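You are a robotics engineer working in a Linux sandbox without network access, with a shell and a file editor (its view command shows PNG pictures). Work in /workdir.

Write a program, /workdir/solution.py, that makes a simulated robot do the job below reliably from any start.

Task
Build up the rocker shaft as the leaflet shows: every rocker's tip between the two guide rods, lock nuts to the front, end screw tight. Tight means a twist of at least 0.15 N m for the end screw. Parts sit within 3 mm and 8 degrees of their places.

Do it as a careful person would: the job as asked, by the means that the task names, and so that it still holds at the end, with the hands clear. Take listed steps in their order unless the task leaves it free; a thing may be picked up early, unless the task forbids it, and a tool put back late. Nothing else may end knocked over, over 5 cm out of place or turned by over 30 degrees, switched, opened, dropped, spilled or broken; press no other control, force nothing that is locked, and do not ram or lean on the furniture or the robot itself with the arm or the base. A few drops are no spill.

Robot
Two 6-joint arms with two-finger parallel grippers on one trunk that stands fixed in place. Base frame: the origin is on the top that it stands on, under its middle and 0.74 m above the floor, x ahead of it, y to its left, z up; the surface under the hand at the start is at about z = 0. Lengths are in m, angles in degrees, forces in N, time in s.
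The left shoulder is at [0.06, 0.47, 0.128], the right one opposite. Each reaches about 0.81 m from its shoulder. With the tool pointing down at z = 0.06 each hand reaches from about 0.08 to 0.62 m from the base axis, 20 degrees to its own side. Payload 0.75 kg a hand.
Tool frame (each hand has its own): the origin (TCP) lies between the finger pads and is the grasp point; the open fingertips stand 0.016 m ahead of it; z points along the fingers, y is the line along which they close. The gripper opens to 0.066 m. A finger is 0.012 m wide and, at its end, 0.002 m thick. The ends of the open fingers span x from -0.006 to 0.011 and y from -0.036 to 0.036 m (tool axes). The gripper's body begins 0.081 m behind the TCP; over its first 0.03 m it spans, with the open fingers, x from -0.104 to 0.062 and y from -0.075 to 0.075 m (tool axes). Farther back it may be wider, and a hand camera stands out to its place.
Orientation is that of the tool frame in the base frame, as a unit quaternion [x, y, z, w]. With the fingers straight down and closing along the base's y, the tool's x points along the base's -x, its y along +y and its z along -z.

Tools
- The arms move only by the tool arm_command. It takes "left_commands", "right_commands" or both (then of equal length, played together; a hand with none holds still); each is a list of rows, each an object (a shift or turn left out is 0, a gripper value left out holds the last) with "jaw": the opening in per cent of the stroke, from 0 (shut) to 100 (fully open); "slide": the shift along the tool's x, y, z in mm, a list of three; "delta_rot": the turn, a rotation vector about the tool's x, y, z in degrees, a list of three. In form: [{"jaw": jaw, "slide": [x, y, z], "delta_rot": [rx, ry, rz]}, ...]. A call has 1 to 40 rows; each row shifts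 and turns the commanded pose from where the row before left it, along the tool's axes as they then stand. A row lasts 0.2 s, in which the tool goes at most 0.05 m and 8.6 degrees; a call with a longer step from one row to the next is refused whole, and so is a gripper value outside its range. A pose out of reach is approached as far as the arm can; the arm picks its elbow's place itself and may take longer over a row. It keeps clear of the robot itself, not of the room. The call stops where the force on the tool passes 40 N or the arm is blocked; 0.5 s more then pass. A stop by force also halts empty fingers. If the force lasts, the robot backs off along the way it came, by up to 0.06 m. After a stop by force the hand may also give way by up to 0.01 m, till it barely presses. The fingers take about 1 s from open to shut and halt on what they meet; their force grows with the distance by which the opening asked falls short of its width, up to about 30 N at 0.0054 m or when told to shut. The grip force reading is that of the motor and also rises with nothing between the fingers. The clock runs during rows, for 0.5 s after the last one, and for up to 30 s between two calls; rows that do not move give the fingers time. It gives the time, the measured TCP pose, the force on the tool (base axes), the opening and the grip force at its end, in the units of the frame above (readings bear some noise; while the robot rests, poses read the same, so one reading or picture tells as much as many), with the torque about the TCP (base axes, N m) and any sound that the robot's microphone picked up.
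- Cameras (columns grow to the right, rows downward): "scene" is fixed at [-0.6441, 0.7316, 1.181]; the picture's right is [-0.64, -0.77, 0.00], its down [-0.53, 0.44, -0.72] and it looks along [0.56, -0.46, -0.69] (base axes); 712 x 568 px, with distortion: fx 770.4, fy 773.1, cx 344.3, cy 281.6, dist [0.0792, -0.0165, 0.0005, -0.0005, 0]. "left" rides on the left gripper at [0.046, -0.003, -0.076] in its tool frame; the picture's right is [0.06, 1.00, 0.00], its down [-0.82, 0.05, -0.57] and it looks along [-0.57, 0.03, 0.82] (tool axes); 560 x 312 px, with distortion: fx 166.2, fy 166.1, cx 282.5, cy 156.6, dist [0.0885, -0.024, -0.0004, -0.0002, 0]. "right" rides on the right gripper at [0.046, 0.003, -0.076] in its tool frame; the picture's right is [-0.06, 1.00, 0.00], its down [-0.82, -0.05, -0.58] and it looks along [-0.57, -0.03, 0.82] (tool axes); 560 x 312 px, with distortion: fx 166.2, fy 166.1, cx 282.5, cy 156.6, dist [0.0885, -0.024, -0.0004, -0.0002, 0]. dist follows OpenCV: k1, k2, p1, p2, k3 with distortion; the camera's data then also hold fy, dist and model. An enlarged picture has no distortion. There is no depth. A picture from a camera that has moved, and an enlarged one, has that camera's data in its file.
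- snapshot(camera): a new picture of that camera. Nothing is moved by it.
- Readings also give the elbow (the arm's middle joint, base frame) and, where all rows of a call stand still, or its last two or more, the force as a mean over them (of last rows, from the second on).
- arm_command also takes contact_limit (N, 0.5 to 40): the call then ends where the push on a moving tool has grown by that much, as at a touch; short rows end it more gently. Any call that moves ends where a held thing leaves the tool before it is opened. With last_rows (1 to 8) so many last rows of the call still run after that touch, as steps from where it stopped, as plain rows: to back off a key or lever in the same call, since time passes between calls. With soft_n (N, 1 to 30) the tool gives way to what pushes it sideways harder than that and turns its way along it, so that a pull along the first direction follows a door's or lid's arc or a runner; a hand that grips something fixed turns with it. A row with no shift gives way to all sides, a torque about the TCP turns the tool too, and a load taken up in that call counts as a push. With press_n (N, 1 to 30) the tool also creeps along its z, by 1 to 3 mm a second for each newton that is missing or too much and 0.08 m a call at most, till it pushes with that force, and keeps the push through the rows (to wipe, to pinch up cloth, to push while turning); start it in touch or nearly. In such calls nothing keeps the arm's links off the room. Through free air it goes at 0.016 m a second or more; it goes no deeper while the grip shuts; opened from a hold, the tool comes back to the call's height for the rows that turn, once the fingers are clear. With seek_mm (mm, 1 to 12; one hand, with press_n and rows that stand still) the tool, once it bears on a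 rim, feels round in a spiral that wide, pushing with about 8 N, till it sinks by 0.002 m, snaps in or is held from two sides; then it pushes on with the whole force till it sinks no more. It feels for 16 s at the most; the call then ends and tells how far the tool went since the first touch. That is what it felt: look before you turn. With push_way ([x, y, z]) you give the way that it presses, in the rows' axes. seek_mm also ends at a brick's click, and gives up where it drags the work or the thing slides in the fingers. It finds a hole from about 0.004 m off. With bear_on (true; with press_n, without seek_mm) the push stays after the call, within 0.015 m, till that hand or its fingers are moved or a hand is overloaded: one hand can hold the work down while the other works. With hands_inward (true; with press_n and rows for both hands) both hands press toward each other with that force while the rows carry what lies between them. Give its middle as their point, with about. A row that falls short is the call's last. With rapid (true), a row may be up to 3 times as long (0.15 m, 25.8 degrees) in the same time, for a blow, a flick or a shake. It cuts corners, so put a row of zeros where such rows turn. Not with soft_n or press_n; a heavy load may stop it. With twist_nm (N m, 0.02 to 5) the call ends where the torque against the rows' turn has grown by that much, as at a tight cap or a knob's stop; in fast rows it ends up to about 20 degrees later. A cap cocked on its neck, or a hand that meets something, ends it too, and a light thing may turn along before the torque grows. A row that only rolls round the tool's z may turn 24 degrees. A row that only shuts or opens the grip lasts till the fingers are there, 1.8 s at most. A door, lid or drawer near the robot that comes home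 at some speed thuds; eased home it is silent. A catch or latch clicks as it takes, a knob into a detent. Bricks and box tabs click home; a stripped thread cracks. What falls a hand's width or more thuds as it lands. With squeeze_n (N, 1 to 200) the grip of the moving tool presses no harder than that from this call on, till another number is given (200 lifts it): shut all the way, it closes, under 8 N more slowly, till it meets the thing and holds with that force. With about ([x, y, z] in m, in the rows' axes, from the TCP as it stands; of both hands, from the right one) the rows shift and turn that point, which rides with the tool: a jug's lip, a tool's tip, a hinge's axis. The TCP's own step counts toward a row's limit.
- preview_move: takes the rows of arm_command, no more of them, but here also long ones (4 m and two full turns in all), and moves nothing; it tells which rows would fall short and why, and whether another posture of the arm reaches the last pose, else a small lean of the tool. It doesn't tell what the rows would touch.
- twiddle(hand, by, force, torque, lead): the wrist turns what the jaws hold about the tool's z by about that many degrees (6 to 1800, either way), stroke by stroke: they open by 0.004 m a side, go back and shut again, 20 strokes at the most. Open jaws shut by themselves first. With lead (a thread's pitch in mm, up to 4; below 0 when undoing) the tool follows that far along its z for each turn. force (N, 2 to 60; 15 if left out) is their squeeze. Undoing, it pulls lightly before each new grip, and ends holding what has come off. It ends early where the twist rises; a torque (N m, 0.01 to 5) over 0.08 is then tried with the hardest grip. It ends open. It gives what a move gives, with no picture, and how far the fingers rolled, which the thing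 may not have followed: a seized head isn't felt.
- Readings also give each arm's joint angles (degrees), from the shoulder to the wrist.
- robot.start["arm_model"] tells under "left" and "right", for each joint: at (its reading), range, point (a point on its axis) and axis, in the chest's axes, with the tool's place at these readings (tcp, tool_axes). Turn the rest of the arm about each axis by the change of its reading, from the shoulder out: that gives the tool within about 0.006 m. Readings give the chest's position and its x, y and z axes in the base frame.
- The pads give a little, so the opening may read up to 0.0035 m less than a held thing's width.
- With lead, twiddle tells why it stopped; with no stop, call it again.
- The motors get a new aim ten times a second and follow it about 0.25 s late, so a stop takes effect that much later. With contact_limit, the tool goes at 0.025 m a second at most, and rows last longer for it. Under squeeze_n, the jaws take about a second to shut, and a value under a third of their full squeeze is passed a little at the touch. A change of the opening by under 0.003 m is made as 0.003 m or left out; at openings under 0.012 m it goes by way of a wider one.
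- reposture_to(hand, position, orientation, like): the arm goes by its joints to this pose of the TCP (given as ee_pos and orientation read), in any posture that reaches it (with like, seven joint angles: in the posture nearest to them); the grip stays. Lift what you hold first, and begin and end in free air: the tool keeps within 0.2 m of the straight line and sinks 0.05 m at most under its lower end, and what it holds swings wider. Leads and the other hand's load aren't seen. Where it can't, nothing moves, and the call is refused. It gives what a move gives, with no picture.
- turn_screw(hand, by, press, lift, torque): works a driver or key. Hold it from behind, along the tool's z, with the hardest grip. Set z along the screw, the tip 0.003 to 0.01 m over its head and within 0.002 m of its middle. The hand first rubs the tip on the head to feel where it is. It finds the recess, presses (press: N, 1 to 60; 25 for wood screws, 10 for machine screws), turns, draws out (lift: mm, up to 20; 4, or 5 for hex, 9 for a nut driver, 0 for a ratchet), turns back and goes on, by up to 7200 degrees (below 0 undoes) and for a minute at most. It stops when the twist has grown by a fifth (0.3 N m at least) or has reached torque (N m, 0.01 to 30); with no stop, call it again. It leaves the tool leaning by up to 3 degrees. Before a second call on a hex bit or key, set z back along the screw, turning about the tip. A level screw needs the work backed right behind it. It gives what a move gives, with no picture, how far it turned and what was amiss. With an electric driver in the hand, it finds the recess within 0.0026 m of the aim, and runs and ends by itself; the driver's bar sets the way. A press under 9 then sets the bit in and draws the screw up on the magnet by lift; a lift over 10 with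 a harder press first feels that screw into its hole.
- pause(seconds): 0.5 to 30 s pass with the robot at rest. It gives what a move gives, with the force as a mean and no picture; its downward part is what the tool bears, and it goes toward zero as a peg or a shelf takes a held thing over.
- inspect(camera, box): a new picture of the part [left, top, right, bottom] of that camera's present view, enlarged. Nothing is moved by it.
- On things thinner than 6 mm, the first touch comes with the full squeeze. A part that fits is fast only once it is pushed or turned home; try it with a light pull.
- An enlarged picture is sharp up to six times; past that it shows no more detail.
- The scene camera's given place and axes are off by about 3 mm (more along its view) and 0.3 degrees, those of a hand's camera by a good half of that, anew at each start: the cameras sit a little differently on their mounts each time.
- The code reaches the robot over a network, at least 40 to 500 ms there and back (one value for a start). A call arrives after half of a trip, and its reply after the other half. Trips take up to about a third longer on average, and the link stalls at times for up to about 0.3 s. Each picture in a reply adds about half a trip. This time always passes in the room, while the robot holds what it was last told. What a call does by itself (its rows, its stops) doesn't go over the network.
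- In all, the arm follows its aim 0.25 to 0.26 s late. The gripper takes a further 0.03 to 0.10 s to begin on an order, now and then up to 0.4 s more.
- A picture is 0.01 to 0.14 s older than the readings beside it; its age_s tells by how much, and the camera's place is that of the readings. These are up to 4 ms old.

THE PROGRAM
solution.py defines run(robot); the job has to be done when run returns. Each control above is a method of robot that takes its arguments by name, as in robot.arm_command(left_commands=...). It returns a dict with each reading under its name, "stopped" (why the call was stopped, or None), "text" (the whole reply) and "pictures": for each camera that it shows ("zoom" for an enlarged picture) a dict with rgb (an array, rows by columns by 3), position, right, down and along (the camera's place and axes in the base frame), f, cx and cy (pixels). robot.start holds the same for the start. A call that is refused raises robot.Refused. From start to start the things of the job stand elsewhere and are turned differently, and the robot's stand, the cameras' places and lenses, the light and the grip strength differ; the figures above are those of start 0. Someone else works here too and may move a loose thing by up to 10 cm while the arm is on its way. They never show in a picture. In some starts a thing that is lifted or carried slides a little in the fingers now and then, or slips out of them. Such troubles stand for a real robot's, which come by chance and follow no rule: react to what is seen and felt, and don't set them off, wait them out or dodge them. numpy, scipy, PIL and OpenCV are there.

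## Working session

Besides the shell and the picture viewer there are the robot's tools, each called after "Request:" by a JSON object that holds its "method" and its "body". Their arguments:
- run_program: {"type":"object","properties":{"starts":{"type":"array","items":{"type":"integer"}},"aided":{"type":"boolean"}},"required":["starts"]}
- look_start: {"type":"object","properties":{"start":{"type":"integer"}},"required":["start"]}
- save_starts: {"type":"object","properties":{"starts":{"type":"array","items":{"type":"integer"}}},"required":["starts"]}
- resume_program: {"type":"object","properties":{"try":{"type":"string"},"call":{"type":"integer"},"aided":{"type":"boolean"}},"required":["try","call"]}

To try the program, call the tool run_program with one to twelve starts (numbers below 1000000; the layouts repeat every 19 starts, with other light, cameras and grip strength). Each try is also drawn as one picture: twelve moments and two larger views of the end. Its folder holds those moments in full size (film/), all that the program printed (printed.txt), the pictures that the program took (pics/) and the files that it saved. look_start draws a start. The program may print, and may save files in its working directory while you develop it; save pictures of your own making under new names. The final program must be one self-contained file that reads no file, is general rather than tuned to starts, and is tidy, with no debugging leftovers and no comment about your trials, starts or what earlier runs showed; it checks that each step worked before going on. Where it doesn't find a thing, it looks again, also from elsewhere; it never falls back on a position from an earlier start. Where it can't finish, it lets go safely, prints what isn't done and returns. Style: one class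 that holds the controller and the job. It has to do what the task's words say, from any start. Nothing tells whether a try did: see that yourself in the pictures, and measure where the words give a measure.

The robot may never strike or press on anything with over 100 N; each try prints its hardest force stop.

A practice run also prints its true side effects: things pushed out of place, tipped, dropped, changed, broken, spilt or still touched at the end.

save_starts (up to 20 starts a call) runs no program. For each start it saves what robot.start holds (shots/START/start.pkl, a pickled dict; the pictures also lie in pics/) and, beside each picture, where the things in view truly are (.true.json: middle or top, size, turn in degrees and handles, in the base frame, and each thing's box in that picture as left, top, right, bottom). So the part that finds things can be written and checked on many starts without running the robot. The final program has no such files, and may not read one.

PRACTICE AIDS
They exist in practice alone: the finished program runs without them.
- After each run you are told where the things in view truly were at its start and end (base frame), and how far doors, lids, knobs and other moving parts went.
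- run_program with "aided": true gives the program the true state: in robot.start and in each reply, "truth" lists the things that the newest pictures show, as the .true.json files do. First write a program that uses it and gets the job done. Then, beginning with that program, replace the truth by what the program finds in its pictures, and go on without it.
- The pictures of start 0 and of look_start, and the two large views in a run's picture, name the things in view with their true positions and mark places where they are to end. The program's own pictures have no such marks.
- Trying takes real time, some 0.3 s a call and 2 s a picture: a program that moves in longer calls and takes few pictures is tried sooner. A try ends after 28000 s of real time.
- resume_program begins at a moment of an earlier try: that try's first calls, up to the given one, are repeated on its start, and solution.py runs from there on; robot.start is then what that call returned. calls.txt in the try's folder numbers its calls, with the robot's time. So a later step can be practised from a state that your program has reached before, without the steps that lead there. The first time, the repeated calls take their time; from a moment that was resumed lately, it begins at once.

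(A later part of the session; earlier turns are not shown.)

```bash
cd /workdir/dev; cat src/a_head.py
```

```text
"""Builds up the rocker shaft on its jig.

Lengths are in mm and angles in degrees, in the base frame unless a name says otherwise.
The arms' readings are several degrees off, so a Kalman filter keeps each arm's calibration
together with the poses of the jig and the parts, and corrects all of them from the edges
seen in every hand picture.
"""
from contextlib import suppress
from itertools import combinations, islice, product
from types import SimpleNamespace as Record

import cv2
import numpy as np
from scipy.linalg import block_diag
from scipy.optimize import least_squares
from scipy.spatial import ConvexHull
from scipy.spatial.transform import Rotation

# The leaflet's order, from the foot of the shaft upward.
ORDER = ['collar', 'exhaust', 'pedestal', 'intake', 'sleeve', 'intake', 'pedestal', 'exhaust',
         'sleeve', 'exhaust', 'pedestal', 'intake', 'collar', 'cap']
ROCKERS = ('exhaust', 'intake')
ROUND = ('collar', 'sleeve', 'cap', 'screw')
UP = np.array([0., 0., 1.])
TABLE = np.array([[-200., -520.], [600., 520.]])            # where things are looked for
ON_TABLE = [10, 10, 0.05, 0.02, 0.02, 15]                   # doubt about a thing that stands there
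IN_HAND = [2, 1, 2, 2, 4, 2]                                # and about one just taken, in tool axes
SLIP = [0.15, 0.05, 0.15, 0.5, 0.8, 0.3]                    # how far it may move there unseen
PLAIN_MATCH, FALLEN_MATCH, SURE_MATCH = 0.55, 0.62, 0.66    # scores to know a thing again, after a fall, and anew
BELIEVABLE = 3.                                             # standard deviations that a picture may correct an arm
SURVEY_LINES = (220, 110, 330, 170)                         # x of the lines from which the hands look
TILES = [(188, 100, 378, 206), (110, 5, 300, 111), (265, 5, 455, 111)]  # what the open fingers leave free

# Arm: a shoulder, an elbow and a spherical wrist. SIDE is the sign of a shoulder's y.
SIDE = {'left': 1, 'right': -1}
OTHER = {'left': 'right', 'right': 'left'}
SHOULDER = np.array([60., 470., 128.])
UPPER_ARM, ARM_KINK = np.hypot(300, 60), np.degrees(np.arctan2(60, 300))
FOREARM, WRIST_TO_TCP = 300., 199.74
TOOL_AXES = np.array([[0., 0, 1], [0, 1, 0], [-1, 0, 0]])
JOINT_MIN = np.array([-58., -100, 28, -170, 8, -172])
JOINT_MAX = np.array([76.2, 66, 172, 170, 123, 172])
GUARD_RADIUS, GUARD_TOP = 112., 94.                         # the robot keeps a hand so far from its arm's foot
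SAG = np.array([0, 0.13, 0.115, 0.45, 0.38, 0])             # how far a joint gives to its load
PLAY = np.array([0.3, 0.07, 0.2, 0.12, 0.15, 0.25])         # friction's dead band, each way
PLAY_BY_LOAD = np.array([0, 0.075, 0.07, 0, 0, 0])
STEP_SCATTER = np.array([0.08, 0.08, 0.1, 0.2, 0.18, 0.2])  # of a joint's step, from stick-slip
STROKE = 66.
LIGHT_GRIP = 5.                                             # N; lets a part find its own way
STROKE_ANGLE = 160.                                         # of one twirl of the screw
HOVER = 40.                                                 # how high a hand waits over a place
SQUARELY = np.array([1, 1, 1, 1, 1, 0.5])                   # weights of a pose's error in mm and degrees
CENTRED = np.array([1, 1, 0.3, 0.5, 0.5, 0.3])
FINGERTIP = np.array([2.6, 0., 16.3])                       # middle of the tips, tool axes
TIP_CORNER = np.array([7.8, 0., 16.5])                      # and their corner on the camera's side
CAMERA = np.array([46., 0., -76.])
THREADED = 224.                                             # as low as a hand can hold a part on the shaft
SHORT_FALL = 60.                                            # a part may slide so far down the shaft by itself
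LIFT_TOP, LIFT_BACK = 197., 35.                             # where the other hand takes over, and its way in
TIGHT = 0.6                                                 # N m at the wrist, 0.15 of which is its friction
DETOUR = 12.                                                # the cost of setting a part down for a better grip
AWKWARD = 19.                                               # at this cost a part is rather drawn nearer first
ATTEMPTS = 7

# An arm's calibration, and how little is known of it at first.
OFFSET, BASE, MOUNT_TURN, MOUNT_SHIFT, WOBBLE = (slice(0, 6), slice(6, 9), slice(9, 12),
                                                 slice(12, 15), slice(15, 21))
WOBBLE_SIGMA = np.array([0.05, 0.07, 0.07, 0.15, 0.15, 0.15])
ARM_SIGMA = np.r_[1, 1, 1, 2.5, 2.5, 2.5, [7] * 3, [0.25] * 3, [1.2] * 3, WOBBLE_SIGMA]


def turn(axis, angle):
    """Rotation about the x, y or z axis (0, 1, 2)."""
    c, s = np.cos(np.radians(angle)), np.sin(np.radians(angle))
    i, j = (axis + 1) % 3, (axis + 2) % 3
    matrix = np.eye(3)
    matrix[i, i], matrix[i, j], matrix[j, i], matrix[j, j] = c, -s, s, c
    return matrix


def from_rotvec(vector):
    return cv2.Rodrigues(np.radians(vector))[0]


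def to_rotvec(matrix):
    return Rotation.from_matrix(matrix).as_rotvec(degrees=True)


def yaw_of(matrix):
    return np.degrees(np.arctan2(matrix[1, 0], matrix[0, 0]))


def lean_of(tool_axes):
    return np.degrees(np.arctan2(tool_axes[2, 0], -tool_axes[2, 2]))


def wrap(angle):
    return (angle + 180) % 360 - 180


def cost_of(option):
    return option.cost


def score_of(option):
    return option.score


def leaning(heading, lean, side_lean=0.):
    """Tool axes with the fingers down and toward a heading; lean > 0 has the camera on top."""
    return turn(2, heading + 180) @ turn(0, side_lean) @ turn(1, 180 + lean)


def above_view(point):
    """Whether a point, in tool axes, lies at or beyond the upper rim of the hand's pictures."""
    x, _, z = point - CAMERA
    return x > 0.1 * z


def aim_at(p, R, point=FINGERTIP, weights=SQUARELY):
    """A pose for the tool, with the point of the tool that matters and how its errors count."""
    return Record(p=p, R=R, point=point, weights=weights)


def forward(hand, q):
    """TCP, tool axes and elbow of the nominal arm."""
    sign = -SIDE[hand]
    swing = turn(2, sign * q[0])
    elbow = SHOULDER * [1, -sign, 1] + (swing @ turn(1, q[1] + ARM_KINK))[:, 2] * UPPER_ARM
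    forearm = swing @ turn(1, q[1] + q[2] - 90)
    wrist = forearm @ turn(0, sign * q[3]) @ turn(1, q[4]) @ turn(0, sign * q[5])
    return elbow + forearm[:, 0] * FOREARM + wrist[:, 0] * WRIST_TO_TCP, wrist @ TOOL_AXES, elbow


def inverse(hand, p, R):
    """Joint angles of the nominal arm, or None beyond its reach."""
    sign = -SIDE[hand]
    wrist = p - R[:, 2] * WRIST_TO_TCP - SHOULDER * [1, -sign, 1]
    out, span = np.hypot(*wrist[:2]), np.linalg.norm(wrist)
    if not 60 < span < UPPER_ARM + FOREARM:
        return None
    shoulder = np.arccos((UPPER_ARM ** 2 + span ** 2 - FOREARM ** 2) / (2 * UPPER_ARM * span))
    elbow = np.arccos((UPPER_ARM ** 2 + FOREARM ** 2 - span ** 2) / (2 * UPPER_ARM * FOREARM))
    swing = np.degrees(np.arctan2(wrist[1], wrist[0]))
    q2 = np.degrees(np.arctan2(out, wrist[2]) - shoulder) - ARM_KINK
    q3 = 180 - np.degrees(elbow) + ARM_KINK
    M = (turn(2, swing) @ turn(1, q2 + q3 - 90)).T @ R @ TOOL_AXES.T
    q4, q5, q6 = np.degrees([np.arctan2(M[1, 0], -M[2, 0]), np.arccos(np.clip(M[0, 0], -1, 1)),
                             np.arctan2(M[0, 1], M[0, 2])])
    return np.array([sign * swing, q2, q3, sign * q4, q5, sign * q6])


def gravity_load(hand, q):
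    """The weight's torque on each joint, in a unit that SAG and PLAY_BY_LOAD go by."""
    def energy(angles):
        p, R, elbow = forward(hand, angles)
        return 0.8 * elbow[2] + 1.6 * p[2] - (0.6 * WRIST_TO_TCP + 100) * R[2, 2]

    return (np.array([energy(q + step) for step in 0.01 * np.eye(6)]) - energy(q)) / np.radians(1)


# Shapes, made of convex solids.

def circle(radius, x=0., y=0., corners=24):
    angles = np.arange(corners) * 2 * np.pi / corners
    return np.c_[np.cos(angles), np.sin(angles)] * radius * (1 + 3.3 / corners ** 2) + [x, y]


def polygon(width, corners, first=0.):
    """A regular outline, so wide across its flats, with its first corner at that angle."""
    angles = np.radians(first + np.arange(corners) * 360 / corners)
    return np.c_[np.cos(angles), np.sin(angles)] * width / 2 / np.cos(np.pi / corners)


def rectangle(x0, x1, y0, y1):
    return np.array([(x0, y0), (x1, y0), (x1, y1), (x0, y1)], float)


def mirrored(half):
    return np.array(half + [(x, -y) for x, y in half[::-1]], float)


def level(outline, z):
    return np.c_[outline, np.full(len(outline), float(z))]


def hull(*layers, bore=0., plain=True):
    """The solid round these points; plain: its outline shows plainly in pictures."""
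    points = np.concatenate(layers).astype(float)
    mesh = ConvexHull(points)
    pairs = np.array([(face, other) for face, others in enumerate(mesh.neighbors) for other in others
                      if face < other and mesh.equations[face, :3] @ mesh.equations[other, :3] < 0.99999])
    ends = points[[np.intersect1d(*mesh.simplices[pair]) for pair in pairs]]
    low, high = points.min(0), points.max(0)
    return Record(corners=points[mesh.vertices], planes=np.unique(mesh.equations.round(6), axis=0),
                  ends=ends, faces=mesh.equations[pairs], middle=points.mean(0), low=low, high=high,
                  size=np.linalg.norm(points - points.mean(0), axis=1).max(), bore=bore, plain=plain)


def prism(outline, bottom, top, **options):
    return hull(level(outline, bottom), level(outline, top), **options)


def shape(height, solids, rims=(), fine_rims=()):
    """rims are (radius, z) of circles about the z axis; the fine ones show only from close by."""
    return Record(height=height, solids=solids, rims=list(rims), fine_rims=list(fine_rims),
                  corners=np.concatenate([solid.corners for solid in solids]))


def bored(outline, height, *extras):
    return shape(height, [prism(outline, 0.3, height - 0.3, bore=BORE), *extras], [(BORE, height - CHAMFER)],
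                 [(BORE + CHAMFER, height), (BORE, CHAMFER)])


BORE, CHAMFER = 9.15, 1.4
SHAFT_TOP, SEAT = 257.6, 36.
CAP_SEAT, CAP_TOP, SCREW_DROPPED = 253.6, 264.6, 272.1
SCREW_HEAD, SCREW_LENGTH, SCREW_PITCH = 8., 18., 1.25
IN_BLOCK = {'screw': np.array([0., -70., 36.]), 'key': np.array([0., 0., 6.])}
HANDLE = np.array([0., 0., 76.])                            # the middle of the key's T-handle
LEAFLET = np.array([(-210., -97, 0), (210, -97, 0), (210, 38, 265), (-210, 38, 265)])
LEAFLET_BLANK = list(product((0.04, 0.26, 0.52, 0.62, 0.95), (0.08, 0.24, 0.45, 0.75)))     # shares of its sides
LEAFLET_PANEL = list(product((0.73, 0.8, 0.86), (0.09, 0.25)))
ROCKER = bored(mirrored([(44.5, 2), (40, 6), (3.6, 15.25), (-3, 15.25), (-28.5, 7.6), (-33.2, 3)]), 16,
               prism(rectangle(-29, -20, -17, 15), 3, 13, plain=False))
SHAPES = {
    'exhaust': ROCKER,
    'intake': ROCKER,
    'pedestal': bored(mirrored([(28, 19), (4, 19), (-9.3, 11.1), (-12.6, 7.25), (-14.3, 2.5)])[:, ::-1], 20),
    'sleeve': bored(circle(12.9), 20),
    'collar': bored(circle(13.95), 10),
    'cap': shape(11, [prism(circle(13.95), 0.5, 10.5, bore=4.3)], [(4.3, 10.2)]),
    'screw': shape(SCREW_HEAD, [prism(circle(6.5), 0, 7.6), prism(circle(4), -17.4, 0)]),
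    'key': shape(84, [prism(polygon(6, 6), 0, 55), hull(level(circle(4.5), 55), level(circle(6.3), 68)),
                      hull(*[np.roll(level(polygon(width, 8, 22.5), x), 1, 1) + HANDLE
                             for width, x in ((9, -32), (16, -27.5), (16, 27.5), (9, 32))])]),
    # The block's origin lies under the key's hole.
    'block': shape(36, [prism(rectangle(-30, 30, -95, 25), 0, 35.5)], [], [(4.75, 36)]),
    # The leaflet's stand has a margin all round, as only the scene camera measures it.
    'leaflet': shape(275, [hull(level(rectangle(-230, 230, -110, 110), 0), level(rectangle(-230, 230, 28, 55), 275))]),
    # The jig's x points from the shaft to the fence; the rods stand at -y.
    'jig': shape(SHAFT_TOP, [
        hull(level(circle(9), SEAT), level(circle(9), SHAFT_TOP - 1.5), level(circle(7.5), SHAFT_TOP), bore=4.),
        prism(rectangle(-54, 54, -68.9, 68.9), 0, 10),
        prism(rectangle(-20, 29, -20, 20), 10, SEAT, plain=False),
        hull(level(rectangle(29.2, 37.2, -20, 20), 10), level(rectangle(29.2, 37.2, -20, 20), 230.5),
             level(rectangle(33, 37.2, -20, 20), 237.5)),
        *[hull(level(circle(2.9, x, -35.9, 12), 10), level(circle(2.9, x, -35.9, 12), 237.5), [(x, -35.9, 240.5)])
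          for x in (-13.5, 13.5)],
        *[prism(circle(4.6, x, y, 12), 10, 14) for x in (-44.3, 44.3) for y in (-59.4, 59.4)]],
        [(4., SHAFT_TOP - 0.8)], [(7.5, SHAFT_TOP)]),
    'trunk': shape(700, [prism(circle(52), 0, 72), prism(rectangle(-45, 40, -40, 40), 72, 135),
                         hull(level(circle(30), 100), level(circle(30, -160), 560)),
                         *[prism(circle(105, 60, y, 8), 0, 30) for y in (-470, 470)],
                         *[prism(circle(70, 60, y, 8), 30, 130) for y in (-470, 470)]]),
}
TINTS = {'exhaust': 'red', 'intake': 'yellow', 'collar': 'yellow', 'sleeve': 'dark', 'screw': 'dark',
         'pedestal': 'grey', 'cap': 'grey', 'key': 'green'}

# Ways to grip a part: the point between the fingertips, the hand's heading, the width, a cost
# and, for the key, a lean to the side.
FLANK = 15                                                  # the slant of a rocker's sides
ROCKER_GRIPS = [((-back, back * sign, 8), ahead + skew * sign, width, cost) for ahead in (0, 180) for sign in (1, -1)
                for skew, back, width, cost in ((0, 0, 30.5, 0), (FLANK, 0, 31, 2), (30, 1, 36, 6), (45, 2, 46, 24))
                if skew or sign > 0]
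GRIPS = {
    'exhaust': ROCKER_GRIPS,
    'intake': ROCKER_GRIPS,
    'key': [(HANDLE + 4 * leaning(heading, 0, side)[:, 2] + 16 * bool(side) * turn(2, heading)[:, 0],
             heading, 22.6 if side else 16, 8 * bool(side), side) for heading in (0, 180) for side in (0, 45, -45)],
    'pedestal': [((0, 6.8, 10), heading, 42.5, 0) for heading in (0, 180)]
                + [((0, 14, 10), heading, 38, 1) for heading in (90, 270)]
                + [((5.4 * sign, 8, 10), ahead - 34 * sign, 48, 3) for ahead in (0, 180) for sign in (1, -1)],
    **{kind: [((0, 0, z), heading, width, 0) for heading in range(0, 360, 15)]
       for kind, z, width in (('collar', 4, 28), ('cap', 4.5, 28), ('sleeve', 10, 26), ('screw', 4.5, 13))},
}


def lying(kind, R, *grips):
    """A way to lie after a fall: turned by R, with grips (point, heading, width) that work from both ends."""
    return Record(R=R, height=-(SHAPES[kind].corners @ R[2]).min(),
                  grips=[(R @ point - 4 * UP, heading + ahead, width, 0)
                         for point, heading, width in grips for ahead in (0, 180)])


STANDING = {kind: Record(R=np.eye(3), height=0., grips=grips) for kind, grips in GRIPS.items()}
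LYING = {kind: [lying(kind, *way) for way in ways] for kind, ways in {
    **{kind: [(turn(0, angle), ((0, 0, 8), 0, 16)) for angle in (90, -90)] for kind in ROCKERS},
    'pedestal': [(turn(1, 90), ((0, 6.8, 10), 0, 42.5)), (turn(1, 90) @ turn(2, -90), ((0, 12, 10), 0, 38))],
    'sleeve': [(turn(1, 90), ((0, 0, 10), 0, 26))],
    'collar': [(turn(1, 90), ((0, 0, 5), 0, 28))],
    'cap': [(turn(1, 90), ((0, 0, 5.5), 0, 28))],
    'screw': [(turn(1, angle), ((0, 0, 4.5), 0, 13)) for angle in (80, 180)],
    'key': [(turn(1, angle) @ turn(2, 90), ((0, 0, 38), 0, 6), *[(HANDLE + [x, 0, 0], 90, 16) for x in (-19, 19)])
            for angle in (86, 180)] + [(turn(1, 67), (HANDLE, 0, 16))],
}.items()}
THREADING_LEANS = (30, 36, 24, 18, 41)                      # the camera then looks down the bore
ALL_LEANS = THREADING_LEANS + (10, 0, -15, -30, -40, -46, -51, -56)

# The finger on the tool's +y side when the jaws are shut, and the boxes that hold the rest of a hand.
FINGER = hull([(-2.6, 0, 16.5), (7.8, 0, 16.5), (-2.6, 1.6, 16.5), (7.8, 1.6, 16.5),
               (-27, 7, -56), (28, 5, -50), (-27, 24, -56), (29, 24, -48),
               (-20, 7, -81), (20, 7, -81), (-20, 26, -81), (20, 26, -81)])
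PALM = [((-32, 35), (-75, 75), (-111, -81)), ((35, 62), (-16, 16), (-111, -81)),
        ((-104, -45), (-30, 30), (-125, -92)), ((-75, -32), (-30, 30), (-150, -81))]
SHAPES['finger'] = shape(0, [FINGER])
SHAPES['palm'] = shape(0, [prism(rectangle(*x, *y), *z) for x, y, z in PALM]
                       + [prism(circle(45, corners=8), -240, -111)])


def along_segments(ends, lengths, spacing):
    """Points spread evenly over line segments, and the segment that each lies on."""
    total = np.cumsum(lengths)
    count = max(8, int(total[-1] / spacing))
    places = (np.arange(count) + 0.5) * total[-1] / count
    index = np.searchsorted(total, places)
    back = (total[index] - places) / lengths[index]
    return ends[index, 1] + back[:, None] * (ends[index, 0] - ends[index, 1]), index


def wire(solid, spacing):
    """Points along a solid's edges."""
    lengths = np.linalg.norm(solid.ends[:, 1] - solid.ends[:, 0], axis=1)
    return np.r_[solid.corners, along_segments(solid.ends, lengths, spacing)[0]]


def box_points(x, y, z):
    return np.array(list(product(*(np.linspace(a, b, int((b - a) / 14) + 2) for a, b in (x, y, z)))))


FINGER_POINTS = wire(FINGER, 9)
PALM_POINTS = np.concatenate([box_points(*box) for box in PALM])


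def hand_points(opening):
    """Points all over a hand, in tool axes."""
    finger = FINGER_POINTS + [0, opening / 2, 0]
    return np.concatenate([finger, finger * [1, -1, 1], PALM_POINTS])


def shape_edges(form, eye, spacing, fine):
    """Points, tangents and loop numbers of the edges that a shape shows to an eye.

    spacing is an angle in radians. Seen from the eye, a tangent has the material on its left.
    """
    points, tangents = [], []
    for solid in form.solids:
        facing = solid.faces @ np.r_[eye, 1] > 0
        ends = solid.ends[facing[:, 0] != facing[:, 1]]
        if solid.plain and len(ends):
            rays = (ends - eye) / np.linalg.norm(ends - eye, axis=2, keepdims=True)
            sweep = np.cross(rays[:, 0], rays[:, 1])
            sides = (ends[:, 1] - ends[:, 0]) * np.sign(sweep @ (eye - solid.middle))[:, None]
            spots, index = along_segments(ends, np.linalg.norm(sweep, axis=1) + 1e-9, spacing)
            points.append(spots)
            tangents.append(sides[index] / (np.linalg.norm(sides[index], axis=1, keepdims=True) + 1e-9))
    for radius, z in form.rims + (form.fine_rims if fine else []):
        ring = circle(1, corners=max(12, int(2 * np.pi * radius / spacing / np.linalg.norm(eye - z * UP))))
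        ring /= ring[0, 0]
        points.append(level(ring * radius, z))
        tangents.append(level(ring[:, ::-1] * [1, -1], 0))
    loops = np.repeat(np.arange(len(points)), [len(loop) for loop in points])
    return np.concatenate(points), np.concatenate(tangents), loops


def blocks_view(solid, eye, points, margin):
    """Which points lie behind a solid grown by the margin, all in the solid's frame."""
    rays = points - eye
    toward = solid.middle - eye
    if (np.linalg.norm(np.cross(rays, toward), axis=1) / np.linalg.norm(rays, axis=1)).min() > solid.size + margin:
        return np.zeros(len(points), bool)
    rate = rays @ solid.planes[:, :3].T
    cross = (margin - solid.planes @ np.r_[eye, 1]) / np.where(np.abs(rate) < 1e-9, 1e-9, rate)
    enter = np.where(rate < 0, cross, 0).max(1)
    hidden = enter < np.where(rate >= 0, cross, 1).min(1, initial=1)
    if solid.bore:
        ends = (solid.high[2] - 1.2, solid.low[2] + 1.2)
        shares = [np.clip((z - eye[2]) / np.where(rays[:, 2] == 0, 1e-9, rays[:, 2]), 0, 1) for z in ends]
        radii = [np.linalg.norm(eye[:2] + rays[:, :2] * share[:, None], axis=1) for share in shares]
        hidden &= np.maximum(*radii) > solid.bore - margin
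    return hidden


# Pictures.

def sample(image, pixels):
    pixels = pixels.astype(np.float32)
    flat = pixels.reshape(-1, pixels.shape[-2], 2)
    values = cv2.remap(image, flat[..., 0], flat[..., 1], cv2.INTER_LINEAR, borderMode=cv2.BORDER_REPLICATE)
    return values.reshape(pixels.shape[:-1] + image.shape[2:])


def colour_of(rgb, background):
    """Lightness, redness and yellowness against the background, as logarithms."""
    red, green, blue = np.moveaxis(np.log((rgb + 4) / (background + 4)), -1, 0)
    return (red + green + blue) / 3, red - green, green - blue


def tint_of(rgb, background):
    light, red, yellow = colour_of(rgb, background)
    tests = {'green': red < -0.3, 'red': (red > 0.3) & (red > yellow + 0.15), 'yellow': yellow > 0.33,
             'dark': light < -0.3, 'grey': red + yellow > 0.07}
    return np.select(list(tests.values()), list(tests), '')


def edge_field(image, blur):
    """The structure tensor of a picture, in a form from which edge_strength reads."""
    smooth = cv2.GaussianBlur(image, (0, 0), blur)
    gx, gy = (cv2.Sobel(smooth, cv2.CV_32F, *order, scale=blur / 8) for order in ((1, 0), (0, 1)))
    return np.dstack([(gx * gx - gy * gy).sum(2), 2 * (gx * gy).sum(2)])


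def edge_strength(field, pixels, normals):
    """0 to 1: how plainly an edge with that normal runs through each pixel."""
    tensor = sample(field, pixels)
    nx, ny = normals[..., 0], normals[..., 1]
    across = np.maximum(tensor[..., 0] * (nx * nx - ny * ny) + tensor[..., 1] * 2 * nx * ny, 0)
    return across / (across + 0.3 ** 2)


def measure_edges(image, pixels, normals, reach):
    """Offset along each normal to the plainest edge near by, and that edge's weight."""
    offsets = np.arange(-reach - 1.5, reach + 1.6, 0.5)
    line = pixels[:, None] + offsets[:, None] * normals[:, None]
    along = normals[:, None, ::-1] * [1.2, -1.2]
    profile = sum(sample(image, line + k * along) for k in (-1, 0, 1)) / 3
    slope, offsets = np.linalg.norm(profile[:, 4:] - profile[:, :-4], axis=2), offsets[2:-2]
    peak = (slope[:, 1:-1] >= slope[:, :-2]) & (slope[:, 1:-1] >= slope[:, 2:])
    best = np.argmax(peak * slope[:, 1:-1] * np.exp(-(offsets[1:-1] / reach) ** 2), 1) + 1
    rows = np.arange(len(best))
    before, at, after = (slope[rows, best + k] for k in (-1, 0, 1))
    fraction = np.clip(0.5 * (before - after) / np.minimum(before - 2 * at + after, -1e-6), -1, 1)
    return offsets[best] + 0.5 * fraction, peak[rows, best - 1] * at ** 2 / (at ** 2 + 0.5 ** 2)
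```

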